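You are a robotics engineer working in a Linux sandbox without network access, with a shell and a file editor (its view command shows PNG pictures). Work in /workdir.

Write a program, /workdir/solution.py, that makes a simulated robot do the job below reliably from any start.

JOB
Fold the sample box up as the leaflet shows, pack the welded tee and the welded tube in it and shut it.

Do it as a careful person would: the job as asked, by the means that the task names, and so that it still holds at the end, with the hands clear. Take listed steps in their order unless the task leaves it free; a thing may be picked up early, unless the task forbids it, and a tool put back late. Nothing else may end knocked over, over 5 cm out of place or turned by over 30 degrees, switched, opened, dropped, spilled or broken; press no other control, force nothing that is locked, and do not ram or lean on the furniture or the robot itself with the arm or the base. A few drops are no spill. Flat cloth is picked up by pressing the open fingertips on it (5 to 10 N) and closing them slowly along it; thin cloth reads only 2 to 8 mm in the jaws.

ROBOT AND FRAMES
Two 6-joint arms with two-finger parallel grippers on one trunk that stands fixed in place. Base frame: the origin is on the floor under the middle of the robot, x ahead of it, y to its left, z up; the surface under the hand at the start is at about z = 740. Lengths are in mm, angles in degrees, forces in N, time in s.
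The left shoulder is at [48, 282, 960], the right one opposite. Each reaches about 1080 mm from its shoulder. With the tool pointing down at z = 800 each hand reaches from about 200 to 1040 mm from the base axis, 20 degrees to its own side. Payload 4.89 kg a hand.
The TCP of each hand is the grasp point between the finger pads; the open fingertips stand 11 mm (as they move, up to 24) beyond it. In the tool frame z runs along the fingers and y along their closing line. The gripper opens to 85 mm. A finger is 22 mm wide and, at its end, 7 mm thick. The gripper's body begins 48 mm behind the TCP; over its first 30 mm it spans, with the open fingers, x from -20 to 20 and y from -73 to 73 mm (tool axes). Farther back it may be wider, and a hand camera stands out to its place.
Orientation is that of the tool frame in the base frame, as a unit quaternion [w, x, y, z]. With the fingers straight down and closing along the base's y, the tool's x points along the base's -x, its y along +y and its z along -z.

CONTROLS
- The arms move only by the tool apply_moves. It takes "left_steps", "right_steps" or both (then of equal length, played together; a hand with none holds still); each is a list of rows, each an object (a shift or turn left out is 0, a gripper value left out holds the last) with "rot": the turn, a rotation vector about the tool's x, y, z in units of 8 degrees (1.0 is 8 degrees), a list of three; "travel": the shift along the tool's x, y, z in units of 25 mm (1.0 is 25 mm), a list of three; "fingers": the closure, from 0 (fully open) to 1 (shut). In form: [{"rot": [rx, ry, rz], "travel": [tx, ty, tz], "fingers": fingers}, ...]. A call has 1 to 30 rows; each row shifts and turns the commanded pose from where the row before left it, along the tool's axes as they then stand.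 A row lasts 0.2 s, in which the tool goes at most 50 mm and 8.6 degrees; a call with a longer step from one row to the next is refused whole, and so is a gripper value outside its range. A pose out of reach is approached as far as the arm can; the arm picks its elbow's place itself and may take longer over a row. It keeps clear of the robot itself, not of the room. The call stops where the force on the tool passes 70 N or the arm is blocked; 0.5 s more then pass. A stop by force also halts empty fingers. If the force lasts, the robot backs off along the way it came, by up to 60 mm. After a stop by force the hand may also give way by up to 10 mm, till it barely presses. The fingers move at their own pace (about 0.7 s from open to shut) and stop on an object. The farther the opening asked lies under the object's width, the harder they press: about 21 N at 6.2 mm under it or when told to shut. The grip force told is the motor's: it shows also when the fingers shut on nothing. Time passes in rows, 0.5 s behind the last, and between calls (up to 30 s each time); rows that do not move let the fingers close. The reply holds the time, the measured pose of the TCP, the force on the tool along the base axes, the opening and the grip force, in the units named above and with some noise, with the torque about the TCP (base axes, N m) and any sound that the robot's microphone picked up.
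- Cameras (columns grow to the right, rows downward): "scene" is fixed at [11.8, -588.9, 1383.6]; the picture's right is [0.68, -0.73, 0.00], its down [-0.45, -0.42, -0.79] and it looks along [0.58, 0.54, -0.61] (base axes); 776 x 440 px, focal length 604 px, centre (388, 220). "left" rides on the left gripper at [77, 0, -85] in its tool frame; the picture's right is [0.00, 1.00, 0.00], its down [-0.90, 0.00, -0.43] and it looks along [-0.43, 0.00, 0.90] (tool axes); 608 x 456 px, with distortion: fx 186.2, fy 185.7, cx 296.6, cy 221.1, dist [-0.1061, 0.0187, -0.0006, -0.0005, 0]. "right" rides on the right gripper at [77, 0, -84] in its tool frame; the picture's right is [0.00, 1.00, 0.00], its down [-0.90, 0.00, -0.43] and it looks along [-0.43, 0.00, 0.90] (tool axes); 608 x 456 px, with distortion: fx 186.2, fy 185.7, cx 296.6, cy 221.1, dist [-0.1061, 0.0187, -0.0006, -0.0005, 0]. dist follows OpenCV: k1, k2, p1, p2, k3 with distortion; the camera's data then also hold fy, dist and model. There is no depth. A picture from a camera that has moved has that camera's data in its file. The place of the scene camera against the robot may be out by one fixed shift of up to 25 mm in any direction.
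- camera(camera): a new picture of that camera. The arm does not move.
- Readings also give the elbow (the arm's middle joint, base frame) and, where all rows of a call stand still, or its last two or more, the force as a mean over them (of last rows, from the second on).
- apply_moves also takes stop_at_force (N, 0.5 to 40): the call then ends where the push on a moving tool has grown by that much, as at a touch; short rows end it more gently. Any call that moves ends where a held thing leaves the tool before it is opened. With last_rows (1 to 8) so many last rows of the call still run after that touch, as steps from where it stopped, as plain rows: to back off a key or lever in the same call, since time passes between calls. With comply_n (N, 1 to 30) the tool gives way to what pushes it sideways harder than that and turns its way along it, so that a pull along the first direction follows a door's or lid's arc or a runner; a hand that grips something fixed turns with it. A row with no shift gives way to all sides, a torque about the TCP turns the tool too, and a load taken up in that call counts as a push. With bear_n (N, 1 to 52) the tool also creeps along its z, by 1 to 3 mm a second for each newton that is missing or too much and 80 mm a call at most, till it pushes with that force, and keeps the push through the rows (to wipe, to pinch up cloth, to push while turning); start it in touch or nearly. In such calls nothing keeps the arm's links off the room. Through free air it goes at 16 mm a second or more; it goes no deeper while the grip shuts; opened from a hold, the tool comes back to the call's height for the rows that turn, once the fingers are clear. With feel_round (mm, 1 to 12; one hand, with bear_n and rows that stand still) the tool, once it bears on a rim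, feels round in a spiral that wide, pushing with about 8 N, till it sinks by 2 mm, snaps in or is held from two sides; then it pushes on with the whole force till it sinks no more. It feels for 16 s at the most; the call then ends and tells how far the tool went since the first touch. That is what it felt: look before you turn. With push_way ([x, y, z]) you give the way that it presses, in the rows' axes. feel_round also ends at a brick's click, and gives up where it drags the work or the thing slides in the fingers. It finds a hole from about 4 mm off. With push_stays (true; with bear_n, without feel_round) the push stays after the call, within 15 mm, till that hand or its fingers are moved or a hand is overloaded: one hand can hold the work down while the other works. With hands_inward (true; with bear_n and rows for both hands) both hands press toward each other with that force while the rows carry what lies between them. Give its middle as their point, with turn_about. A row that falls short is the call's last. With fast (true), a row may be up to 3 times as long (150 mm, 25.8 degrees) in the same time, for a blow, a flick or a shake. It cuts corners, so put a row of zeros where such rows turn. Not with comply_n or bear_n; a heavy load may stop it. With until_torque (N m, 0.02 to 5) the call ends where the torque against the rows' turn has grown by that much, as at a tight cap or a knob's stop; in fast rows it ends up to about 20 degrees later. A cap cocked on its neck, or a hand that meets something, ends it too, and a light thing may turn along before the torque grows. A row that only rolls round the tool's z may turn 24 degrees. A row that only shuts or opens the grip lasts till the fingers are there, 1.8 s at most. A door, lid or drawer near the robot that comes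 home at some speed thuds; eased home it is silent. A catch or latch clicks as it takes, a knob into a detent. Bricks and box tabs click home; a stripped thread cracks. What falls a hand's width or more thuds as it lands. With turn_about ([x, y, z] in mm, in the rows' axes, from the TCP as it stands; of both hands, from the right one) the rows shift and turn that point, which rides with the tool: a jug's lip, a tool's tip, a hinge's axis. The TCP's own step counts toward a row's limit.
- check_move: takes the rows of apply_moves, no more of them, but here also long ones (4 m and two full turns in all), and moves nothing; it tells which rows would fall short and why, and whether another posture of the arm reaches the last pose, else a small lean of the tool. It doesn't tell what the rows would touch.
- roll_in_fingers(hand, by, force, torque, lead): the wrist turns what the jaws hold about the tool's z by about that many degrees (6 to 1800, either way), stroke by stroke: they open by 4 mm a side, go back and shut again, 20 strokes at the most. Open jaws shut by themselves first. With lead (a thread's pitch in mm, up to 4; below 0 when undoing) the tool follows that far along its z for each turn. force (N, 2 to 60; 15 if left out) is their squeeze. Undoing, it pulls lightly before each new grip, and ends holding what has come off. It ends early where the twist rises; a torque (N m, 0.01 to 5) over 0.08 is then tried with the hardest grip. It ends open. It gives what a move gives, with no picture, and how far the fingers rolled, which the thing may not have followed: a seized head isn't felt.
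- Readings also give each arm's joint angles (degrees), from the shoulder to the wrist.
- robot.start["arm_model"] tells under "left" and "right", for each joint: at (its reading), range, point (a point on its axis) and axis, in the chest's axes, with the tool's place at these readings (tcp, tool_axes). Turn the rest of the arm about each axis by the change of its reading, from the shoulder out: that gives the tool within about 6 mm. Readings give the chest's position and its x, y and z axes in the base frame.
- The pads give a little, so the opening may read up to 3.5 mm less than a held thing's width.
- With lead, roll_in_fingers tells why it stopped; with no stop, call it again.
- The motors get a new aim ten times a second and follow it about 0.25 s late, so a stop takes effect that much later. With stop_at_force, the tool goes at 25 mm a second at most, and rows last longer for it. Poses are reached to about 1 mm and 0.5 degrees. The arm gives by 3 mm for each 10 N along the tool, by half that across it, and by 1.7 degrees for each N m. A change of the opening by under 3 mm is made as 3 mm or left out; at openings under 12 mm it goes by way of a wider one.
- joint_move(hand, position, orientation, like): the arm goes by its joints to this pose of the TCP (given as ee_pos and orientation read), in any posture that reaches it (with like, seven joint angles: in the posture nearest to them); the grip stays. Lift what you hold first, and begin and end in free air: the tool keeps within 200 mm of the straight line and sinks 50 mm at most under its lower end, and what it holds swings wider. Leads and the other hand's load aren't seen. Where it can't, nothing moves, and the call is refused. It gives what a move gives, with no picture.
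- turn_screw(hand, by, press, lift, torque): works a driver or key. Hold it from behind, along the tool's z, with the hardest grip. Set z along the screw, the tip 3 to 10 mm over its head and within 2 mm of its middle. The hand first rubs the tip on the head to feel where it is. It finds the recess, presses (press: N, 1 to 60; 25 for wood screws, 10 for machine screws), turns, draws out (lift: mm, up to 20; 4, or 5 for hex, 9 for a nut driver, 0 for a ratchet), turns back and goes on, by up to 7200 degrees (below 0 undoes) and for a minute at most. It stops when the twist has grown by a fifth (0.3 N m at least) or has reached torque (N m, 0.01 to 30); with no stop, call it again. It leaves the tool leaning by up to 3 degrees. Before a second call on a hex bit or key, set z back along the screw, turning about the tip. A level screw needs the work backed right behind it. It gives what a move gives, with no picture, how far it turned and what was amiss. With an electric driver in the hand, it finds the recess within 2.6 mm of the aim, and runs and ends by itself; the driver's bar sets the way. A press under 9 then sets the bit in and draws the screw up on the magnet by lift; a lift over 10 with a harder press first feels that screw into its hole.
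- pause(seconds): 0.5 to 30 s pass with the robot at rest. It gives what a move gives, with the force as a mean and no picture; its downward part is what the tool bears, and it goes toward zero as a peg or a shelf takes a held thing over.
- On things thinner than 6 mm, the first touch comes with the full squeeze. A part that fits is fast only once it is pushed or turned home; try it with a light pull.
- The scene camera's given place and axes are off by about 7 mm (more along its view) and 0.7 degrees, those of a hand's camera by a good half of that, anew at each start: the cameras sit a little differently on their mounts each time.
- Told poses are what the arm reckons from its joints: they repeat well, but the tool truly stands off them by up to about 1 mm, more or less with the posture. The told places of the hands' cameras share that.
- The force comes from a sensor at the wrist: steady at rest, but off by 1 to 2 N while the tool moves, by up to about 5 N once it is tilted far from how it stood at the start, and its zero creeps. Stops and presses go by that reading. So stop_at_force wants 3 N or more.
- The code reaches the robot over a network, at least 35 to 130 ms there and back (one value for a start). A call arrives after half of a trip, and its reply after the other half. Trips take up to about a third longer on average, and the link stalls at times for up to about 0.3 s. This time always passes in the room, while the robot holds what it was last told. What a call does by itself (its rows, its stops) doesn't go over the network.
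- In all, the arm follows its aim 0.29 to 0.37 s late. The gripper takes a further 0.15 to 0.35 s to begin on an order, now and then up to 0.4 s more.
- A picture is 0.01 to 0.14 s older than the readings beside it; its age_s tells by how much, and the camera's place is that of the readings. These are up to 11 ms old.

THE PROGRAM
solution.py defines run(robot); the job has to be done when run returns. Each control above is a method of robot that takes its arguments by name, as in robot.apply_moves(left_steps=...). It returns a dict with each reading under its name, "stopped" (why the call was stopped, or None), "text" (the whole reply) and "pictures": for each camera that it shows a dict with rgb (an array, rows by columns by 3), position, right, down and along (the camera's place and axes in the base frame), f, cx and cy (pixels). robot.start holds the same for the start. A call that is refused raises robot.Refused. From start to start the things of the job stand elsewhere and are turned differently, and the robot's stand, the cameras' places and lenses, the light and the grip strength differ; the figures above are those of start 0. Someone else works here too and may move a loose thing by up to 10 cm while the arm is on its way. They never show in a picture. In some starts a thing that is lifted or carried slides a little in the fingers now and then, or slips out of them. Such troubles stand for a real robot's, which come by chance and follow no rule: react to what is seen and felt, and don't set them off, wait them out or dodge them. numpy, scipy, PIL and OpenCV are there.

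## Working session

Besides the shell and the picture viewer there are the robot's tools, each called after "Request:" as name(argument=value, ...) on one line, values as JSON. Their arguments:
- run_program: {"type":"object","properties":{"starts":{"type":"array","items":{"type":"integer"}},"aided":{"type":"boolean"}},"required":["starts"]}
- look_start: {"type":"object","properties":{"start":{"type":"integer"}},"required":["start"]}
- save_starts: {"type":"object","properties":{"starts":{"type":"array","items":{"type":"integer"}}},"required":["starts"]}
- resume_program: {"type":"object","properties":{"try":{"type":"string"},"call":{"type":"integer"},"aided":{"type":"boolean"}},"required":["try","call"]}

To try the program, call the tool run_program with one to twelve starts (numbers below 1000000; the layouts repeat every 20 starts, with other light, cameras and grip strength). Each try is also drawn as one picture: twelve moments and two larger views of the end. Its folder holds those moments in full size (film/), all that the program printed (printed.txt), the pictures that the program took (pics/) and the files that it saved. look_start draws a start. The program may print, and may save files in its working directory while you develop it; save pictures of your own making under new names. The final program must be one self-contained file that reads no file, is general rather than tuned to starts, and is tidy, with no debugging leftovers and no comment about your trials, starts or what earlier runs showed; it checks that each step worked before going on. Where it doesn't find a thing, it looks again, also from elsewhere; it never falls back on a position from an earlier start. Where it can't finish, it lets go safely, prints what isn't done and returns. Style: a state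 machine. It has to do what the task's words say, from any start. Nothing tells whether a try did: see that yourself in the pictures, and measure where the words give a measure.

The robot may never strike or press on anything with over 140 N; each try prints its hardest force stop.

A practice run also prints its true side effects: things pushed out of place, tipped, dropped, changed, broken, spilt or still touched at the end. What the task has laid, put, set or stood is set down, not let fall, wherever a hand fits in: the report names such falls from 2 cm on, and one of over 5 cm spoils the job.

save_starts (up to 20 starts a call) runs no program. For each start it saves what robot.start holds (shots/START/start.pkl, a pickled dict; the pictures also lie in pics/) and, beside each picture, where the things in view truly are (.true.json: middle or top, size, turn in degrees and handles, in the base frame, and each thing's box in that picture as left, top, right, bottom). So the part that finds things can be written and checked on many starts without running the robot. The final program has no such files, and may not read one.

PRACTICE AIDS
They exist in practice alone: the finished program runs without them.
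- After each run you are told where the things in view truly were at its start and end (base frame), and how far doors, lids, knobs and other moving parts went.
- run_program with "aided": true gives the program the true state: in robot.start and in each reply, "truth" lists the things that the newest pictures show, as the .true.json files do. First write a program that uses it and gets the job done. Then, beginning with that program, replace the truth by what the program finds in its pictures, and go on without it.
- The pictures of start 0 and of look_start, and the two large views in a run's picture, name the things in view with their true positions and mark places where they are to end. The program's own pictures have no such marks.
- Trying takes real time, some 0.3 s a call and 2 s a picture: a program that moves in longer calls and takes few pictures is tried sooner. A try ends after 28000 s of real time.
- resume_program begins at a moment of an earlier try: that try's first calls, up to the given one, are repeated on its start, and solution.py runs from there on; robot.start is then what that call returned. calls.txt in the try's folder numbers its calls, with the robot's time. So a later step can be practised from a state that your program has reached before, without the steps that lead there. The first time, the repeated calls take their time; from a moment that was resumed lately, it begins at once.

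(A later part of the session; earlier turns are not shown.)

View /workdir/tmp/m.png

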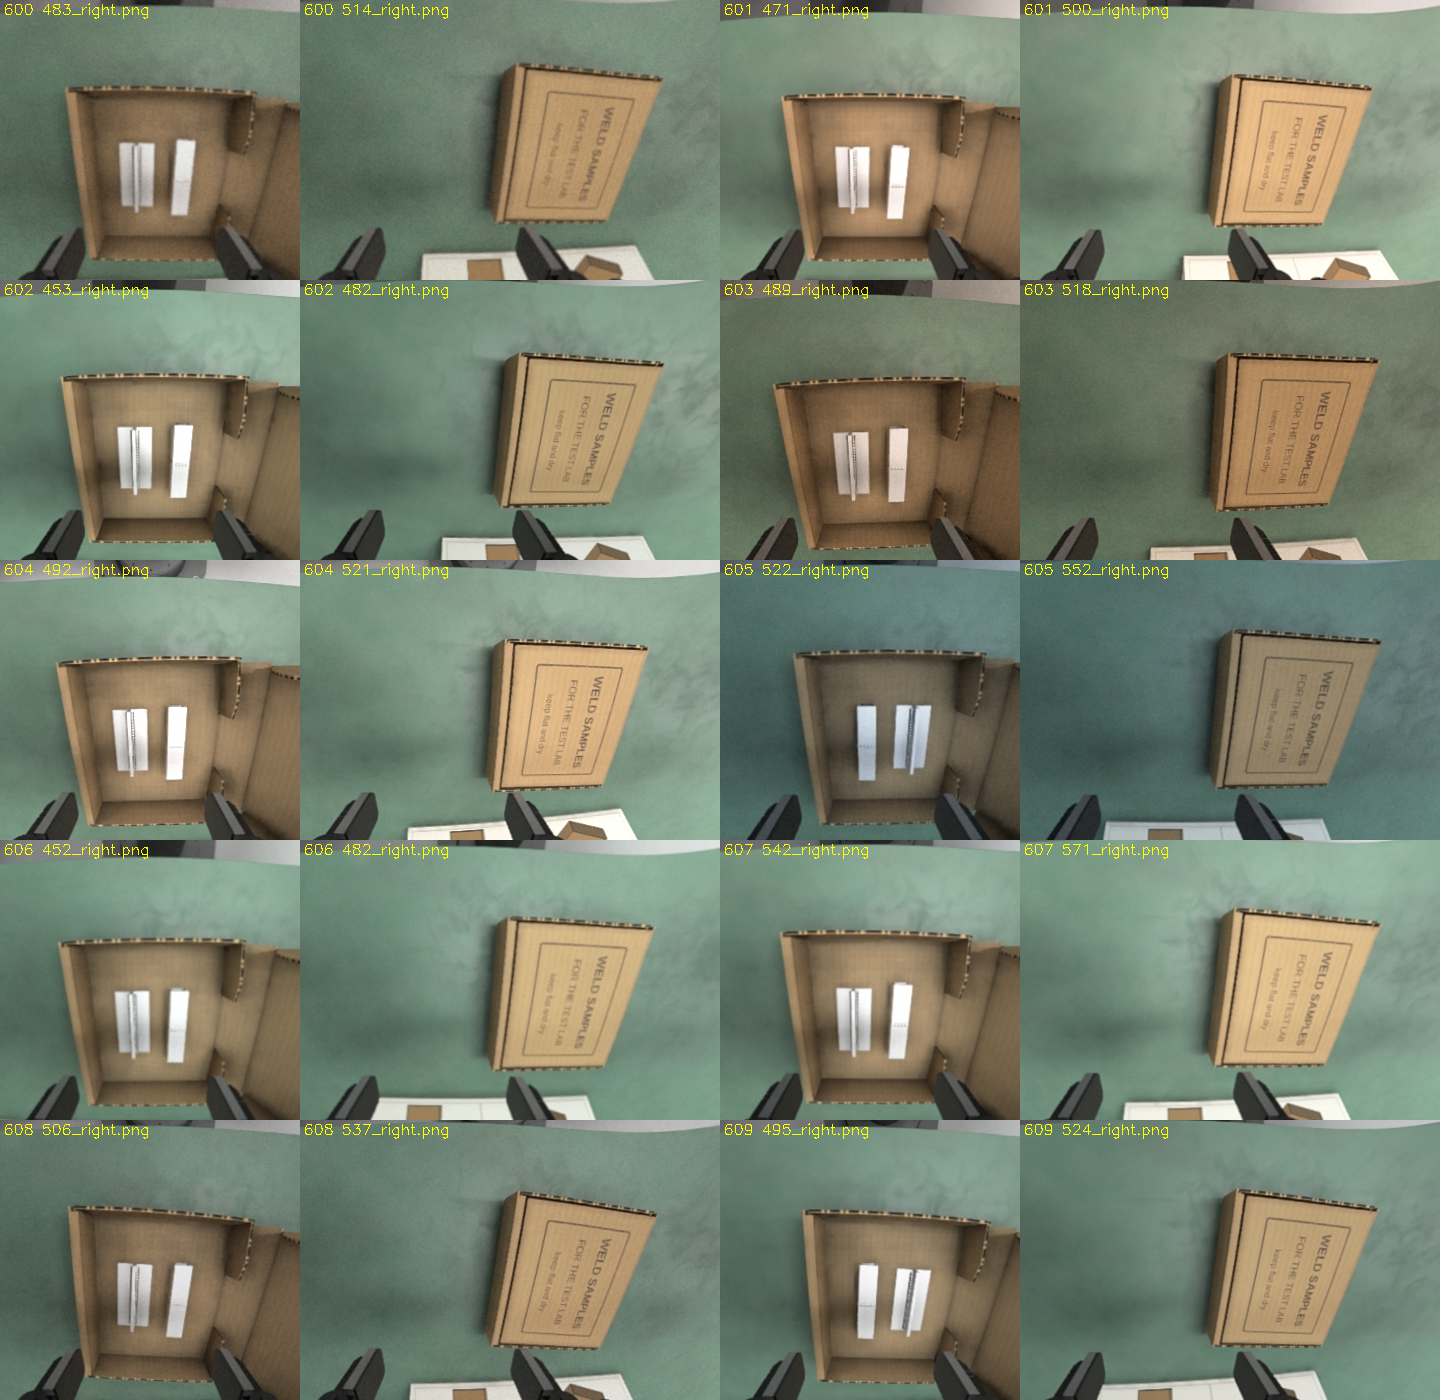

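Request:
run_program(starts=[610,611,612,613,614,615,616,617,618,619])

```text
start 610: the program ran to its end; ended at 1106 s after 450 calls; force stops 0; side effects: none; picture: runs/086_start610/film.png
truly, at the start (base frame, mm): sample box middle [431.0, -48.0, 741.0], turned 10.0 degrees; welded tee middle [561.0, -343.0, 750.0], turned -175.0 degrees; sample box inside top [431.0, -46.0, 743.0], turned 10.0 degrees; welded tube middle [441.0, 414.0, 750.0], turned 70.0 degrees; sample box right lid wing middle [497.0, 178.0, 741.0], turned to 0.0 degrees (shut 90.0, open 0.0); sample box right back ear middle [526.0, 77.0, 741.0], turned to 0.0 degrees (shut 90.0, open 0.0); sample box lid middle [394.0, 156.0, 741.0], turned to -0.0 degrees (shut 90.0, open 0.0); sample box back wall middle [412.0, 57.0, 741.0], turned to -0.0 degrees (shut 90.0, open 0.0); sample box right front ear middle [564.0, -133.0, 741.0], turned to -0.0 degrees (shut 90.0, open 0.0); leaflet middle [753.0, 26.0, 873.0], turned -96.0 degrees; sample box lid flap middle [376.0, 251.0, 741.0], turned to 0.0 degrees (shut 90.0, open 0.0); sample box right side middle [545.0, -27.0, 741.0], turned to 0.0 degrees (shut 90.0, open 0.0); sample box inner wall middle [460.0, -207.0, 741.0], turned to -0.0 degrees (shut 90.0, open 0.0); sample box wall top middle [455.0, -180.0, 741.0], turned to -0.0 degrees (shut 90.0, open 0.0); sample box front wall middle [450.0, -152.0, 741.0], turned to -0.0 degrees (shut 90.0, open 0.0); sample box left lid wing middle [289.0, 140.0, 741.0], turned to 0.0 degrees (shut 90.0, open 0.0)
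truly, at the end (base frame, mm): sample box middle [479.0, -33.0, 741.0], turned 1.0 degrees; sample box inside top [479.0, -31.0, 743.0], turned 1.0 degrees; sample box wall top middle [481.0, -111.0, 791.0], turned to 87.3 degrees (shut 90.0, open 0.0); sample box front wall middle [481.0, -114.0, 766.0], turned to 89.4 degrees (shut 90.0, open 0.0); sample box inner wall middle [481.0, -107.0, 767.0], turned to 91.9 degrees (shut 90.0, open 0.0); sample box lid flap middle [481.0, -103.0, 766.0], turned to 85.8 degrees (shut 90.0, open 0.0); sample box lid middle [479.0, -26.0, 788.0], turned to 93.9 degrees (shut 90.0, open 0.0); sample box right side middle [571.0, -30.0, 766.0], turned to 89.5 degrees (shut 90.0, open 0.0); sample box left lid wing middle [396.0, -30.0, 770.0], turned to 102.6 degrees (shut 90.0, open 0.0); sample box left side middle [387.0, -35.0, 766.0], turned to 89.5 degrees (shut 90.0, open 0.0); sample box back wall middle [477.0, 50.0, 766.0], turned to 87.6 degrees (shut 90.0, open 0.0); sample box left back ear middle [413.0, 44.0, 766.0], turned to 89.5 degrees (shut 90.0, open 0.0); leaflet middle [753.0, 26.0, 873.0], turned -96.0 degrees
truly, parts that move: sample box right lid wing turns from 90 (shut) to 0 (open) degrees: 0 at the start, 0 to 172 on the way, 102.6 at the end; sample box right back ear turns from 90 (shut) to 0 (open) degrees: 0 at the start, -68 to 158.7 on the way, 89.5 at the end; sample box lid turns from 90 (shut) to 0 (open) degrees: -0 at the start, -0.3 to 93.9 on the way, 93.9 at the end; sample box back wall turns from 90 (shut) to 0 (open) degrees: -0 at the start, -0 to 90.5 on the way, 87.6 at the end; sample box right front ear turns from 90 (shut) to 0 (open) degrees: -0 at the start, -68.1 to 154.3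 on the way, 89.6 at the end; sample box lid flap turns from 90 (shut) to 0 (open) degrees: 0 at the start, -2.9 to 97.2 on the way, 85.8 at the end; sample box right side turns from 90 (shut) to 0 (open) degrees: 0 at the start, 0 to 157.5 on the way, 89.5 at the end; sample box inner wall turns from 90 (shut) to 0 (open) degrees: -0 at the start, -4.3 to 109.6 on the way, 91.9 at the end
Could not make room for the folding: the tube is no longer where it was seen.
The box is folded, packed and shut.

start 611: the program ran to its end; ended at 1127 s after 467 calls; force stops 0; side effects: none; picture: runs/086_start611/film.png
truly, at the start (base frame, mm): sample box middle [557.0, 40.0, 741.0], turned -13.0 degrees; welded tee middle [535.0, -240.0, 750.0], turned -29.0 degrees; sample box inside top [558.0, 42.0, 743.0], turned -13.0 degrees; welded tube middle [792.0, 351.0, 750.0], turned -170.0 degrees; sample box inner wall middle [522.0, -117.0, 741.0], turned to 0.0 degrees (shut 90.0, open 0.0); sample box wall top middle [528.0, -91.0, 741.0], turned to -0.0 degrees (shut 90.0, open 0.0); sample box right front ear middle [647.0, -90.0, 741.0], turned to -0.0 degrees (shut 90.0, open 0.0); sample box front wall middle [534.0, -63.0, 741.0], turned to -0.0 degrees (shut 90.0, open 0.0); sample box lid flap middle [624.0, 337.0, 741.0], turned to 0.0 degrees (shut 90.0, open 0.0); sample box left front ear middle [421.0, -39.0, 741.0], turned to -0.0 degrees (shut 90.0, open 0.0); sample box lid middle [603.0, 243.0, 741.0], turned to 0.0 degrees (shut 90.0, open 0.0); sample box right side middle [671.0, 15.0, 741.0], turned to 0.0 degrees (shut 90.0, open 0.0); sample box left lid wing middle [500.0, 269.0, 741.0], turned to 0.0 degrees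 (shut 90.0, open 0.0); sample box right lid wing middle [707.0, 223.0, 741.0], turned to 0.0 degrees (shut 90.0, open 0.0); leaflet middle [870.0, -19.0, 873.0], turned -94.0 degrees; sample box back wall middle [580.0, 144.0, 741.0], turned to -0.0 degrees (shut 90.0, open 0.0)
truly, at the end (base frame, mm): sample box inside top [574.0, 2.0, 743.0], turned -1.0 degrees; sample box wall top middle [572.0, -78.0, 791.0], turned to 87.9 degrees (shut 90.0, open 0.0); sample box front wall middle [572.0, -82.0, 766.0], turned to 89.4 degrees (shut 90.0, open 0.0); sample box inner wall middle [573.0, -74.0, 767.0], turned to 91.2 degrees (shut 90.0, open 0.0); sample box lid flap middle [573.0, -70.0, 767.0], turned to 86.0 degrees (shut 90.0, open 0.0); sample box lid middle [574.0, 7.0, 789.0], turned to 93.7 degrees (shut 90.0, open 0.0); sample box right side middle [665.0, -1.0, 766.0], turned to 89.6 degrees (shut 90.0, open 0.0); sample box left lid wing middle [491.0, 6.0, 770.0], turned to 102.6 degrees (shut 90.0, open 0.0); sample box left side middle [482.0, 2.0, 766.0], turned to 89.5 degrees (shut 90.0, open 0.0); sample box back wall middle [575.0, 83.0, 766.0], turned to 87.6 degrees (shut 90.0, open 0.0); leaflet middle [870.0, -19.0, 873.0], turned -94.0 degrees
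truly, parts that move: sample box inner wall turns from 90 (shut) to 0 (open) degrees: 0 at the start, -2.9 to 109 on the way, 91.2 at the end; sample box wall top turns from 90 (shut) to 0 (open) degrees: -0 at the start, -0 to 98.4 on the way, 87.9 at the end; sample box right front ear turns from 90 (shut) to 0 (open) degrees: -0 at the start, -61.9 to 157.3 on the way, 89.6 at the end; sample box front wall turns from 90 (shut) to 0 (open) degrees: -0 at the start, -0.2 to 91.4 on the way, 89.4 at the end; sample box lid flap turns from 90 (shut) to 0 (open) degrees: 0 at the start, -5.4 to 98.6 on the way, 86 at the end; sample box left front ear turns from 90 (shut) to 0 (open) degrees: -0 at the start, -68.8 to 156.4 on the way, 89.6 at the end; sample box lid turns from 90 (shut) to 0 (open) degrees: 0 at the start, -0.3 to 93.7 on the way, 93.7 at the end; sample box right side turns from 90 (shut) to 0 (open) degrees: 0 at the start, 0 to 155.6 on the way, 89.6 at the end
The box is folded, packed and shut.

start 612: the program ran to its end; ended at 1093 s after 446 calls; force stops 0; side effects: none; picture: runs/086_start612/film.png
truly, at the start (base frame, mm): sample box middle [526.0, 20.0, 741.0], turned -11.0 degrees; welded tee middle [722.0, -265.0, 750.0], turned -47.0 degrees; sample box inside top [527.0, 21.0, 743.0], turned -11.0 degrees; welded tube middle [486.0, 440.0, 750.0], turned -65.0 degrees; sample box right front ear middle [620.0, -108.0, 741.0], turned to -0.0 degrees (shut 90.0, open 0.0); sample box lid flap middle [585.0, 318.0, 741.0], turned to 0.0 degrees (shut 90.0, open 0.0); sample box wall top middle [501.0, -112.0, 741.0], turned to -0.0 degrees (shut 90.0, open 0.0); sample box inner wall middle [495.0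, -139.0, 741.0], turned to 0.0 degrees (shut 90.0, open 0.0); sample box front wall middle [506.0, -85.0, 741.0], turned to -0.0 degrees (shut 90.0, open 0.0); sample box right side middle [640.0, -3.0, 741.0], turned to 0.0 degrees (shut 90.0, open 0.0); sample box right lid wing middle [671.0, 206.0, 741.0], turned to 0.0 degrees (shut 90.0, open 0.0); sample box lid middle [566.0, 223.0, 741.0], turned to 0.0 degrees (shut 90.0, open 0.0); leaflet middle [816.0, 38.0, 873.0], turned -93.0 degrees; sample box left front ear middle [392.0, -64.0, 741.0], turned to -0.0 degrees (shut 90.0, open 0.0); sample box left lid wing middle [463.0, 246.0, 741.0], turned to 0.0 degrees (shut 90.0, open 0.0); sample box right back ear middle [661.0, 101.0, 741.0], turned to 0.0 degrees (shut 90.0, open 0.0)
truly, at the end (base frame, mm): sample box inside top [527.0, 9.0, 743.0], turned -2.0 degrees; sample box wall top middle [524.0, -71.0, 791.0], turned to 88.5 degrees (shut 90.0, open 0.0); sample box front wall middle [524.0, -75.0, 766.0], turned to 89.4 degrees (shut 90.0, open 0.0); sample box inner wall middle [524.0, -68.0, 767.0], turned to 90.6 degrees (shut 90.0, open 0.0); sample box lid flap middle [525.0, -63.0, 767.0], turned to 85.9 degrees (shut 90.0, open 0.0); sample box lid middle [527.0, 14.0, 789.0], turned to 93.8 degrees (shut 90.0, open 0.0); sample box right side middle [618.0, 4.0, 766.0], turned to 89.5 degrees (shut 90.0, open 0.0); sample box left lid wing middle [444.0, 14.0, 770.0], turned to 102.4 degrees (shut 90.0, open 0.0); sample box left side middle [435.0, 10.0, 766.0], turned to 89.5 degrees (shut 90.0, open 0.0); sample box back wall middle [529.0, 90.0, 766.0], turned to 87.6 degrees (shut 90.0, open 0.0); leaflet middle [816.0, 38.0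, 873.0], turned -93.0 degrees; yellow plug middle [543.0, 626.0, 748.0], turned -90.0 degrees
truly, parts that move: sample box right front ear turns from 90 (shut) to 0 (open) degrees: -0 at the start, -67.8 to 158.2 on the way, 89.6 at the end; sample box lid flap turns from 90 (shut) to 0 (open) degrees: 0 at the start, -4.9 to 99.1 on the way, 85.9 at the end; sample box wall top turns from 90 (shut) to 0 (open) degrees: -0 at the start, -0 to 98.4 on the way, 88.5 at the end; sample box inner wall turns from 90 (shut) to 0 (open) degrees: 0 at the start, -2.9 to 108.7 on the way, 90.6 at the end; sample box front wall turns from 90 (shut) to 0 (open) degrees: -0 at the start, -0.2 to 90.8 on the way, 89.4 at the end; sample box right side turns from 90 (shut) to 0 (open) degrees: 0 at the start, 0 to 157.5 on the way, 89.5 at the end; sample box right lid wing turns from 90 (shut) to 0 (open) degrees: 0 at the start, 0 to 172 on the way, 102.6 at the end; sample box lid turns from 90 (shut) to 0 (open) degrees: 0 at the start, -0.3 to 93.8 on the way, 93.8 at the end
Could not shut the lid: the lid does not stay down.
The box is folded, packed and shut.

start 613: the program ran to its end; ended at 1230 s after 568 calls; force stops 0; side effects: none; picture: runs/086_start613/film.png
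truly, at the start (base frame, mm): sample box middle [442.0, -124.0, 741.0], turned 21.0 degrees; welded tee middle [348.0, -379.0, 750.0], turned 144.0 degrees; sample box inside top [441.0, -123.0, 743.0], turned 21.0 degrees; welded tube middle [345.0, 311.0, 750.0], turned -29.0 degrees; leaflet middle [716.0, -146.0, 873.0], turned -87.0 degrees; sample box right lid wing middle [464.0, 110.0, 741.0], turned to 0.0 degrees (shut 90.0, open 0.0); sample box inner wall middle [501.0, -275.0, 741.0], turned to 0.0 degrees (shut 90.0, open 0.0); sample box right back ear middle [512.0, 16.0, 741.0], turned to 0.0 degrees (shut 90.0, open 0.0); sample box right front ear middle [589.0, -182.0, 741.0], turned to -0.0 degrees (shut 90.0, open 0.0); sample box wall top middle [491.0, -249.0, 741.0], turned to -0.0 degrees (shut 90.0, open 0.0); sample box front wall middle [481.0, -223.0, 741.0], turned to -0.0 degrees (shut 90.0, open 0.0); sample box lid middle [367.0, 69.0, 741.0], turned to 0.0 degrees (shut 90.0, open 0.0); sample box right side middle [550.0, -82.0, 741.0], turned to 0.0 degrees (shut 90.0, open 0.0); sample box back wall middle [403.0, -25.0, 741.0], turned to -0.0 degrees (shut 90.0, open 0.0); sample box lid flap middle [332.0, 159.0, 741.0], turned to 0.0 degrees (shut 90.0, open 0.0); sample box left front ear middle [373.0, -267.0, 741.0], turned to -0.0 degrees (shut 90.0, open 0.0)
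truly, at the end (base frame, mm): sample box middle [424.0, -29.0, 741.0], turned -1.0 degrees; welded tee middle [509.0, -439.0, 750.0], turned 180.0 degrees; sample box inside top [424.0, -28.0, 743.0], turned -1.0 degrees; welded tube middle [575.0, -319.0, 750.0], turned 2.0 degrees; sample box lid flap middle [426.0, 132.0, 934.0], turned to 53.6 degrees (shut 90.0, open 0.0); yellow plug middle [443.0, 576.0, 748.0], turned -90.0 degrees; sample box wall top middle [423.0, -108.0, 791.0], turned to 86.5 degrees (shut 90.0, open 0.0); sample box front wall middle [423.0, -111.0, 766.0], turned to 89.4 degrees (shut 90.0, open 0.0); sample box inner wall middle [423.0, -104.0, 767.0], turned to 92.6 degrees (shut 90.0, open 0.0); sample box left front ear middle [360.0, -107.0, 767.0], turned to 89.6 degrees (shut 90.0, open 0.0); sample box lid middle [426.0, 116.0, 845.0], turned to 28.5 degrees (shut 90.0, open 0.0); sample box right lid wing middle [509.0, 99.0, 855.0], turned to 103.2 degrees (shut 90.0, open 0.0); leaflet middle [716.0, -146.0, 873.0], turned -87.0 degrees; sample box left lid wing middle [343.0, 101.0, 855.0], turned to 103.2 degrees (shut 90.0, open 0.0); sample box right side middle [516.0, -31.0, 766.0], turned to 89.1 degrees (shut 90.0, open 0.0); sample box left side middle [332.0, -28.0, 766.0], turned to 89.0 degrees (shut 90.0, open 0.0)
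truly, parts that move: sample box right lid wing turns from 90 (shut) to 0 (open) degrees: 0 at the start, 0 to 172 on the way, 103.2 at the end; sample box inner wall turns from 90 (shut) to 0 (open) degrees: 0 at the start, -4 to 109.4 on the way, 92.6 at the end; sample box right back ear turns from 90 (shut) to 0 (open) degrees: 0 at the start, -68.1 to 157.6 on the way, 85.2 at the end; sample box right front ear turns from 90 (shut) to 0 (open) degrees: -0 at the start, -68.1 to 157.9 on the way, 89.6 at the end; sample box wall top turns from 90 (shut) to 0 (open) degrees: -0 at the start, -0 to 98.4 on the way, 86.5 at the end; sample box front wall turns from 90 (shut) to 0 (open) degrees: -0 at the start, -0.2 to 90.8 on the way, 89.4 at the end; sample box lid turns from 90 (shut) to 0 (open) degrees: 0 at the start, -0.3 to 63 on the way, 28.5 at the end; sample box right side turns from 90 (shut) to 0 (open) degrees: 0 at the start, 0 to 157.5 on the way, 89.1 at the end
Could not pack the tee and the tube: the tube is no longer where it was seen.
Could not pack the tee and the tube: the tube is not to be seen.
Could not pack the tee and the tube: the tube is not to be seen.
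Could not pack the tee and the tube: the tube is not to be seen.
Could not pack the tee and the tube: the tube is not to be seen.
Could not pack the tee and the tube: the tube is not to be seen.
Could not pack the tee and the tube: the tube is not to be seen.
Could not pack the tee and the tube: the tube is not to be seen.
Not done: pack the tee and the tube; shut the lid.

start 614: the program ran to its end; ended at 1140 s after 471 calls; force stops 0; side effects: none; picture: runs/086_start614/film.png
truly, at the start (base frame, mm): sample box middle [598.0, -42.0, 741.0], turned 161.0 degrees; welded tee middle [597.0, -433.0, 750.0], turned 0.0 degrees; sample box inside top [597.0, -44.0, 743.0], turned 161.0 degrees; welded tube middle [607.0, 269.0, 750.0], turned 127.0 degrees; sample box left lid wing middle [631.0, -275.0, 741.0], turned to 0.0 degrees (shut 90.0, open 0.0); sample box left back ear middle [674.0, -179.0, 741.0], turned to 0.0 degrees (shut 90.0, open 0.0); sample box lid flap middle [501.0, -330.0, 741.0], turned to 0.0 degrees (shut 90.0, open 0.0); sample box lid middle [532.0, -239.0, 741.0], turned to 0.0 degrees (shut 90.0, open 0.0); sample box back wall middle [564.0, -143.0, 741.0], turned to -0.0 degrees (shut 90.0, open 0.0); sample box inner wall middle [649.0, 111.0, 741.0], turned to 0.0 degrees (shut 90.0, open 0.0); sample box right front ear middle [522.0, 97.0, 741.0], turned to -0.0 degrees (shut 90.0, open 0.0); sample box wall top middle [641.0, 85.0, 741.0], turned to -0.0 degrees (shut 90.0, open 0.0); sample box front wall middle [632.0, 59.0, 741.0], turned to -0.0 degrees (shut 90.0, open 0.0); sample box left side middle [708.0, -79.0, 741.0], turned to 0.0 degrees (shut 90.0, open 0.0); sample box right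 lid wing middle [430.0, -208.0, 741.0], turned to 0.0 degrees (shut 90.0, open 0.0); leaflet middle [880.0, -72.0, 873.0], turned -91.0 degrees
truly, at the end (base frame, mm): sample box inside top [576.0, -3.0, 743.0], turned 178.0 degrees; sample box wall top middle [579.0, 77.0, 791.0], turned to 88.3 degrees (shut 90.0, open 0.0); sample box front wall middle [579.0, 80.0, 766.0], turned to 89.4 degrees (shut 90.0, open 0.0); sample box inner wall middle [579.0, 73.0, 767.0], turned to 90.9 degrees (shut 90.0, open 0.0); sample box lid flap middle [579.0, 69.0, 767.0], turned to 85.9 degrees (shut 90.0, open 0.0); sample box lid middle [576.0, -9.0, 789.0], turned to 93.8 degrees (shut 90.0, open 0.0); sample box left side middle [668.0, -5.0, 766.0], turned to 89.5 degrees (shut 90.0, open 0.0); sample box right lid wing middle [493.0, -3.0, 770.0], turned to 102.6 degrees (shut 90.0, open 0.0); sample box right side middle [485.0, 2.0, 766.0], turned to 89.5 degrees (shut 90.0, open 0.0); sample box back wall middle [573.0, -84.0, 766.0], turned to 87.6 degrees (shut 90.0, open 0.0); leaflet middle [880.0, -72.0, 873.0], turned -91.0 degrees
truly, parts that move: sample box left lid wing turns from 90 (shut) to 0 (open) degrees: 0 at the start, -0.2 to 172 on the way, 102.4 at the end; sample box left back ear turns from 90 (shut) to 0 (open) degrees: 0 at the start, -68.1 to 156.1 on the way, 89.4 at the end; sample box lid flap turns from 90 (shut) to 0 (open) degrees: 0 at the start, -3.7 to 98.3 on the way, 85.9 at the end; sample box lid turns from 90 (shut) to 0 (open) degrees: 0 at the start, -0.3 to 93.8 on the way, 93.8 at the end; sample box back wall turns from 90 (shut) to 0 (open) degrees: -0 at the start, -0 to 90.3 on the way, 87.6 at the end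; sample box inner wall turns from 90 (shut) to 0 (open) degrees: 0 at the start, -3.7 to 109.4 on the way, 90.9 at the end; sample box right front ear turns from 90 (shut) to 0 (open) degrees: -0 at the start, -69.6 to 156.9 on the way, 89.6 at the end; sample box wall top turns from 90 (shut) to 0 (open) degrees: -0 at the start, -0 to 98.6 on the way, 88.3 at the end
Could not shut the lid: the lid does not stay down.
The box is folded, packed and shut.

start 615: the program ran to its end; ended at 1149 s after 461 calls; force stops 0; side effects: none; picture: runs/086_start615/film.png
truly, at the start (base frame, mm): sample box middle [520.0, -108.0, 741.0], turned 24.0 degrees; welded tee middle [597.0, -391.0, 750.0], turned 9.0 degrees; sample box inside top [519.0, -107.0, 743.0], turned 24.0 degrees; welded tube middle [564.0, 232.0, 750.0], turned -28.0 degrees; sample box right lid wing middle [531.0, 127.0, 741.0], turned to 0.0 degrees (shut 90.0, open 0.0); sample box right back ear middle [583.0, 35.0, 741.0], turned to 0.0 degrees (shut 90.0, open 0.0); sample box lid middle [436.0, 81.0, 741.0], turned to -0.0 degrees (shut 90.0, open 0.0); sample box back wall middle [477.0, -11.0, 741.0], turned to -0.0 degrees (shut 90.0, open 0.0); sample box lid flap middle [397.0, 169.0, 741.0], turned to 0.0 degrees (shut 90.0, open 0.0); sample box right side middle [626.0, -61.0, 741.0], turned to 0.0 degrees (shut 90.0, open 0.0); sample box left lid wing middle [338.0, 41.0, 741.0], turned to 0.0 degrees (shut 90.0, open 0.0); sample box inner wall middle [585.0, -256.0, 741.0], turned to -0.0 degrees (shut 90.0, open 0.0); sample box wall top middle [574.0, -231.0, 741.0], turned to -0.0 degrees (shut 90.0, open 0.0); sample box left back ear middle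 [371.0, -59.0, 741.0], turned to 0.0 degrees (shut 90.0, open 0.0); sample box front wall middle [563.0, -205.0, 741.0], turned to -0.0 degrees (shut 90.0, open 0.0); sample box right front ear middle [670.0, -159.0, 741.0], turned to -0.0 degrees (shut 90.0, open 0.0)
truly, at the end (base frame, mm): sample box inside top [528.0, -30.0, 743.0], turned -1.0 degrees; sample box wall top middle [527.0, -110.0, 791.0], turned to 88.7 degrees (shut 90.0, open 0.0); sample box front wall middle [527.0, -114.0, 766.0], turned to 89.4 degrees (shut 90.0, open 0.0); sample box inner wall middle [527.0, -107.0, 767.0], turned to 90.4 degrees (shut 90.0, open 0.0); sample box lid flap middle [528.0, -102.0, 767.0], turned to 86.1 degrees (shut 90.0, open 0.0); sample box lid middle [528.0, -25.0, 789.0], turned to 93.6 degrees (shut 90.0, open 0.0); sample box right side middle [620.0, -33.0, 766.0], turned to 89.9 degrees (shut 90.0, open 0.0); sample box left lid wing middle [446.0, -27.0, 770.0], turned to 102.4 degrees (shut 90.0, open 0.0); sample box left side middle [437.0, -31.0, 766.0], turned to 89.4 degrees (shut 90.0, open 0.0); sample box back wall middle [529.0, 51.0, 766.0], turned to 87.6 degrees (shut 90.0, open 0.0); leaflet middle [824.0, -70.0, 873.0], turned -91.0 degrees; yellow plug middle [543.0, 527.0, 748.0], turned -90.0 degrees
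truly, parts that move: sample box right lid wing turns from 90 (shut) to 0 (open) degrees: 0 at the start, 0 to 172 on the way, 102.5 at the end; sample box right back ear turns from 90 (shut) to 0 (open) degrees: 0 at the start, -62.9 to 159.3 on the way, 89.4 at the end; sample box lid turns from 90 (shut) to 0 (open) degrees: -0 at the start, -0.3 to 93.6 on the way, 93.6 at the end; sample box back wall turns from 90 (shut) to 0 (open) degrees: -0 at the start, -0 to 90.5 on the way, 87.6 at the end; sample box lid flap turns from 90 (shut) to 0 (open) degrees: 0 at the start, -4.9 to 98.8 on the way, 86.1 at the end; sample box right side turns from 90 (shut) to 0 (open) degrees: 0 at the start, 0 to 155.9 on the way, 89.9 at the end; sample box left lid wing turns from 90 (shut) to 0 (open) degrees: 0 at the start, -0.3 to 172 on the way, 102.4 at the end; sample box inner wall turns from 90 (shut) to 0 (open) degrees: -0 at the start, -4.4 to 108.3 on the way, 90.4 at the end
The box is folded, packed and shut.

start 616: the program ran to its end; ended at 1068 s after 445 calls; force stops 0; side effects: none; picture: runs/086_start616/film.png
truly, at the start (base frame, mm): sample box middle [426.0, 16.0, 741.0], turned 9.0 degrees; welded tee middle [423.0, -209.0, 750.0], turned 172.0 degrees; sample box inside top [425.0, 18.0, 743.0], turned 9.0 degrees; welded tube middle [478.0, 397.0, 750.0], turned -27.0 degrees; sample box right lid wing middle [497.0, 241.0, 741.0], turned to 0.0 degrees (shut 90.0, open 0.0); leaflet middle [711.0, 12.0, 873.0], turned -86.0 degrees; sample box right back ear middle [524.0, 139.0, 741.0], turned to 0.0 degrees (shut 90.0, open 0.0); sample box right front ear middle [557.0, -72.0, 741.0], turned to -0.0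 degrees (shut 90.0, open 0.0); sample box inner wall middle [451.0, -143.0, 741.0], turned to 0.0 degrees (shut 90.0, open 0.0); sample box wall top middle [447.0, -116.0, 741.0], turned to -0.0 degrees (shut 90.0, open 0.0); sample box front wall middle [442.0, -89.0, 741.0], turned to -0.0 degrees (shut 90.0, open 0.0); sample box lid middle [393.0, 221.0, 741.0], turned to 0.0 degrees (shut 90.0, open 0.0); sample box right side middle [540.0, 34.0, 741.0], turned to 0.0 degrees (shut 90.0, open 0.0); sample box lid flap middle [378.0, 316.0, 741.0], turned to 0.0 degrees (shut 90.0, open 0.0); sample box back wall middle [409.0, 121.0, 741.0], turned to -0.0 degrees (shut 90.0, open 0.0); sample box left front ear middle [328.0, -108.0, 741.0], turned to -0.0 degrees (shut 90.0, open 0.0)
truly, at the end (base frame, mm): sample box inside top [424.0, 4.0, 743.0], turned 1.0 degrees; sample box wall top middle [425.0, -76.0, 791.0], turned to 89.8 degrees (shut 90.0, open 0.0); sample box front wall middle [425.0, -80.0, 766.0], turned to 89.4 degrees (shut 90.0, open 0.0); sample box inner wall middle [425.0, -73.0, 766.0], turned to 89.3 degrees (shut 90.0, open 0.0); sample box lid flap middle [425.0, -68.0, 767.0], turned to 86.1 degrees (shut 90.0, open 0.0); sample box lid middle [424.0, 9.0, 789.0], turned to 93.6 degrees (shut 90.0, open 0.0); sample box right side middle [516.0, 4.0, 766.0], turned to 89.7 degrees (shut 90.0, open 0.0); sample box left lid wing middle [341.0, 5.0, 770.0], turned to 102.4 degrees (shut 90.0, open 0.0); sample box left side middle [332.0, 1.0, 766.0], turned to 89.4 degrees (shut 90.0, open 0.0); sample box back wall middle [423.0, 85.0, 766.0], turned to 87.6 degrees (shut 90.0, open 0.0); leaflet middle [711.0, 12.0, 873.0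], turned -86.0 degrees
truly, parts that move: sample box right lid wing turns from 90 (shut) to 0 (open) degrees: 0 at the start, 0 to 172 on the way, 102.6 at the end; sample box right back ear turns from 90 (shut) to 0 (open) degrees: 0 at the start, -65.6 to 160.1 on the way, 89.4 at the end; sample box right front ear turns from 90 (shut) to 0 (open) degrees: -0 at the start, -65.7 to 158.8 on the way, 89.6 at the end; sample box inner wall turns from 90 (shut) to 0 (open) degrees: 0 at the start, -4.6 to 109.1 on the way, 89.3 at the end; sample box wall top turns from 90 (shut) to 0 (open) degrees: -0 at the start, -0 to 98 on the way, 89.8 at the end; sample box front wall turns from 90 (shut) to 0 (open) degrees: -0 at the start, -0.2 to 91.3 on the way, 89.4 at the end; sample box lid turns from 90 (shut) to 0 (open) degrees: 0 at the start, -0.3 to 93.6 on the way, 93.6 at the end; sample box right side turns from 90 (shut) to 0 (open) degrees: 0 at the start, 0 to 156.8 on the way, 89.7 at the end
The box is folded, packed and shut.

start 617: the program ran to its end; ended at 1074 s after 428 calls; force stops 0; side effects: none; picture: runs/086_start617/film.png
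truly, at the start (base frame, mm): sample box middle [468.0, -58.0, 741.0], turned -13.0 degrees; welded tee middle [469.0, -381.0, 750.0], turned -105.0 degrees; sample box inside top [468.0, -56.0, 743.0], turned -13.0 degrees; welded tube middle [552.0, 345.0, 750.0], turned -148.0 degrees; sample box right front ear middle [557.0, -189.0, 741.0], turned to -0.0 degrees (shut 90.0, open 0.0); sample box inner wall middle [432.0, -215.0, 741.0], turned to 0.0 degrees (shut 90.0, open 0.0); sample box wall top middle [438.0, -188.0, 741.0], turned to -0.0 degrees (shut 90.0, open 0.0); sample box front wall middle [444.0, -161.0, 741.0], turned to -0.0 degrees (shut 90.0, open 0.0); sample box lid middle [515.0, 144.0, 741.0], turned to 0.0 degrees (shut 90.0, open 0.0); sample box right lid wing middle [619.0, 123.0, 741.0], turned to 0.0 degrees (shut 90.0, open 0.0); sample box lid flap middle [536.0, 238.0, 741.0], turned to 0.0 degrees (shut 90.0, open 0.0); sample box back wall middle [492.0, 46.0, 741.0], turned to -0.0 degrees (shut 90.0, open 0.0); sample box right side middle [581.0, -84.0, 741.0], turned to 0.0 degrees (shut 90.0, open 0.0); sample box left lid wing middle [412.0, 171.0, 741.0], turned to 0.0 degrees (shut 90.0, open 0.0); sample box right back ear middle [605.0, 19.0, 741.0], turned to 0.0 degrees (shut 90.0, open 0.0); leaflet middle [768.0, -8.0, 873.0], turned -93.0 degrees
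truly, at the end (base frame, mm): sample box inside top [477.0, -36.0, 743.0], turned -1.0 degrees; sample box wall top middle [476.0, -116.0, 791.0], turned to 88.1 degrees (shut 90.0, open 0.0); sample box front wall middle [476.0, -119.0, 766.0], turned to 89.4 degrees (shut 90.0, open 0.0); sample box inner wall middle [476.0, -112.0, 767.0], turned to 91.1 degrees (shut 90.0, open 0.0); sample box lid flap middle [476.0, -108.0, 766.0], turned to 85.8 degrees (shut 90.0, open 0.0); sample box lid middle [477.0, -30.0, 788.0], turned to 94.0 degrees (shut 90.0, open 0.0); sample box right side middle [569.0, -39.0, 766.0], turned to 89.9 degrees (shut 90.0, open 0.0); sample box left lid wing middle [394.0, -32.0, 770.0], turned to 102.4 degrees (shut 90.0, open 0.0); sample box left side middle [386.0, -36.0, 766.0], turned to 89.5 degrees (shut 90.0, open 0.0); sample box back wall middle [478.0, 45.0, 766.0], turned to 87.6 degrees (shut 90.0, open 0.0); leaflet middle [768.0, -8.0, 873.0], turned -93.0 degrees; yellow plug middle [493.0, 576.0, 748.0], turned -90.0 degrees
truly, parts that move: sample box right front ear turns from 90 (shut) to 0 (open) degrees: -0 at the start, -67.1 to 156.8 on the way, 89.6 at the end; sample box inner wall turns from 90 (shut) to 0 (open) degrees: 0 at the start, -5.1 to 110.4 on the way, 91.1 at the end; sample box wall top turns from 90 (shut) to 0 (open) degrees: -0 at the start, -0 to 98.5 on the way, 88.1 at the end; sample box front wall turns from 90 (shut) to 0 (open) degrees: -0 at the start, -0.2 to 90.9 on the way, 89.4 at the end; sample box lid turns from 90 (shut) to 0 (open) degrees: 0 at the start, -0.3 to 94 on the way, 94 at the end; sample box right lid wing turns from 90 (shut) to 0 (open) degrees: 0 at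 the start, 0 to 172 on the way, 102.6 at the end; sample box lid flap turns from 90 (shut) to 0 (open) degrees: 0 at the start, -1.9 to 100.3 on the way, 85.8 at the end; sample box back wall turns from 90 (shut) to 0 (open) degrees: -0 at the start, -0 to 90.5 on the way, 87.6 at the end
The box is folded, packed and shut.

start 618: the program ran to its end; ended at 1084 s after 448 calls; force stops 0; side effects: none; picture: runs/086_start618/film.png
truly, at the start (base frame, mm): sample box middle [394.0, 18.0, 741.0], turned 17.0 degrees; welded tee middle [628.0, -315.0, 750.0], turned -76.0 degrees; sample box inside top [394.0, 20.0, 743.0], turned 17.0 degrees; welded tube middle [455.0, 382.0, 750.0], turned -95.0 degrees; sample box inner wall middle [440.0, -137.0, 741.0], turned to -0.0 degrees (shut 90.0, open 0.0); sample box wall top middle [433.0, -110.0, 741.0], turned to -0.0 degrees (shut 90.0, open 0.0); sample box right front ear middle [536.0, -52.0, 741.0], turned to -0.0 degrees (shut 90.0, open 0.0); sample box front wall middle [425.0, -84.0, 741.0], turned to -0.0 degrees (shut 90.0, open 0.0); leaflet middle [707.0, 61.0, 873.0], turned -88.0 degrees; sample box left front ear middle [314.0, -118.0, 741.0], turned to -0.0 degrees (shut 90.0, open 0.0); sample box right side middle [506.0, 51.0, 741.0], turned to 0.0 degrees (shut 90.0, open 0.0); sample box left side middle [283.0, -15.0, 741.0], turned to 0.0 degrees (shut 90.0, open 0.0); sample box right back ear middle [475.0, 153.0, 741.0], turned to 0.0 degrees (shut 90.0, open 0.0); sample box right lid wing middle [436.0, 250.0, 741.0], turned to 0.0 degrees (shut 90.0, open 0.0); sample box back wall middle [364.0, 120.0, 741.0], turned to -0.0 degrees (shut 90.0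, open 0.0)
truly, at the end (base frame, mm): sample box middle [426.0, -1.0, 741.0], turned 1.0 degrees; sample box inside top [426.0, 1.0, 743.0], turned 1.0 degrees; sample box wall top middle [427.0, -80.0, 791.0], turned to 86.7 degrees (shut 90.0, open 0.0); sample box front wall middle [427.0, -83.0, 766.0], turned to 89.4 degrees (shut 90.0, open 0.0); sample box inner wall middle [426.0, -76.0, 767.0], turned to 92.4 degrees (shut 90.0, open 0.0); sample box lid flap middle [426.0, -71.0, 766.0], turned to 85.7 degrees (shut 90.0, open 0.0); sample box lid middle [426.0, 6.0, 788.0], turned to 94.0 degrees (shut 90.0, open 0.0); sample box right side middle [517.0, 0.0, 766.0], turned to 89.5 degrees (shut 90.0, open 0.0); sample box left lid wing middle [343.0, 3.0, 770.0], turned to 102.5 degrees (shut 90.0, open 0.0); sample box left side middle [334.0, -2.0, 766.0], turned to 89.5 degrees (shut 90.0, open 0.0); sample box back wall middle [425.0, 82.0, 766.0], turned to 87.6 degrees (shut 90.0, open 0.0); sample box left back ear middle [361.0, 77.0, 766.0], turned to 89.5 degrees (shut 90.0, open 0.0); leaflet middle [707.0, 61.0, 873.0], turned -88.0 degrees
truly, parts that move: sample box inner wall turns from 90 (shut) to 0 (open) degrees: -0 at the start, -1 to 108.7 on the way, 92.4 at the end; sample box wall top turns from 90 (shut) to 0 (open) degrees: -0 at the start, -0 to 96.9 on the way, 86.7 at the end; sample box right front ear turns from 90 (shut) to 0 (open) degrees: -0 at the start, -67.5 to 156.8 on the way, 89.6 at the end; sample box front wall turns from 90 (shut) to 0 (open) degrees: -0 at the start, -0.3 to 91.4 on the way, 89.4 at the end; sample box left front ear turns from 90 (shut) to 0 (open) degrees: -0 at the start, -68.5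 to 157.9 on the way, 89.6 at the end; sample box right side turns from 90 (shut) to 0 (open) degrees: 0 at the start, 0 to 157.4 on the way, 89.5 at the end; sample box left side turns from 90 (shut) to 0 (open) degrees: 0 at the start, 0 to 157.7 on the way, 89.5 at the end; sample box right back ear turns from 90 (shut) to 0 (open) degrees: 0 at the start, -67.5 to 157.6 on the way, 89.5 at the end
The box is folded, packed and shut.

start 619: the program ran to its end; ended at 1124 s after 475 calls; force stops 0; side effects: none; picture: runs/086_start619/film.png
truly, at the start (base frame, mm): sample box middle [428.0, 109.0, 741.0], turned 22.0 degrees; welded tee middle [576.0, -271.0, 750.0], turned 50.0 degrees; sample box inside top [428.0, 111.0, 743.0], turned 22.0 degrees; welded tube middle [515.0, 446.0, 750.0], turned -58.0 degrees; sample box right back ear middle [497.0, 251.0, 741.0], turned to 0.0 degrees (shut 90.0, open 0.0); leaflet middle [710.0, 145.0, 873.0], turned -91.0 degrees; sample box right lid wing middle [448.0, 344.0, 741.0], turned to 0.0 degrees (shut 90.0, open 0.0); sample box right side middle [536.0, 153.0, 741.0], turned to 0.0 degrees (shut 90.0, open 0.0); sample box inner wall middle [489.0, -41.0, 741.0], turned to -0.0 degrees (shut 90.0, open 0.0); sample box right front ear middle [576.0, 53.0, 741.0], turned to -0.0 degrees (shut 90.0, open 0.0); sample box wall top middle [478.0, -15.0, 741.0], turned to -0.0 degrees (shut 90.0, open 0.0); sample box front wall middle [468.0, 11.0, 741.0], turned to -0.0 degrees (shut 90.0, open 0.0); sample box back wall middle [389.0, 208.0, 741.0], turned to -0.0 degrees (shut 90.0, open 0.0); sample box lid middle [351.0, 302.0, 741.0], turned to -0.0 degrees (shut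 90.0, open 0.0); sample box lid flap middle [315.0, 391.0, 741.0], turned to 0.0 degrees (shut 90.0, open 0.0); sample box left front ear middle [361.0, -34.0, 741.0], turned to -0.0 degrees (shut 90.0, open 0.0)
truly, at the end (base frame, mm): sample box inside top [426.0, 3.0, 743.0], turned 0.0 degrees; sample box wall top middle [426.0, -77.0, 790.0], turned to 91.1 degrees (shut 90.0, open 0.0); sample box front wall middle [426.0, -80.0, 766.0], turned to 89.4 degrees (shut 90.0, open 0.0); sample box inner wall middle [426.0, -73.0, 766.0], turned to 88.1 degrees (shut 90.0, open 0.0); sample box lid flap middle [426.0, -68.0, 767.0], turned to 86.0 degrees (shut 90.0, open 0.0); sample box lid middle [426.0, 9.0, 789.0], turned to 93.7 degrees (shut 90.0, open 0.0); sample box right side middle [518.0, 2.0, 766.0], turned to 89.5 degrees (shut 90.0, open 0.0); sample box left lid wing middle [343.0, 6.0, 770.0], turned to 102.5 degrees (shut 90.0, open 0.0); sample box left side middle [334.0, 2.0, 766.0], turned to 89.5 degrees (shut 90.0, open 0.0); sample box back wall middle [426.0, 84.0, 766.0], turned to 87.6 degrees (shut 90.0, open 0.0); leaflet middle [710.0, 145.0, 873.0], turned -91.0 degrees
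truly, parts that move: sample box right back ear turns from 90 (shut) to 0 (open) degrees: 0 at the start, -69.2 to 157.1 on the way, 89.4 at the end; sample box right lid wing turns from 90 (shut) to 0 (open) degrees: 0 at the start, 0 to 172 on the way, 102.5 at the end; sample box right side turns from 90 (shut) to 0 (open) degrees: 0 at the start, 0 to 157.9 on the way, 89.5 at the end; sample box inner wall turns from 90 (shut) to 0 (open) degrees: -0 at the start, -4.2 to 108.4 on the way, 88.1 at the end; sample box right front ear turns from 90 (shut) to 0 (open) degrees: -0 at the start, -69.3 to 157.4 on the way, 89.6 at the end; sample box wall top turns from 90 (shut) to 0 (open) degrees: -0 at the start, -0 to 98.3 on the way, 91.1 at the end; sample box front wall turns from 90 (shut) to 0 (open) degrees: -0 at the start, -0.2 to 90.8 on the way, 89.4 at the end; sample box back wall turns from 90 (shut) to 0 (open) degrees: -0 at the start, -0 to 90.5 on the way, 87.6 at the end
The box is folded, packed and shut.
```

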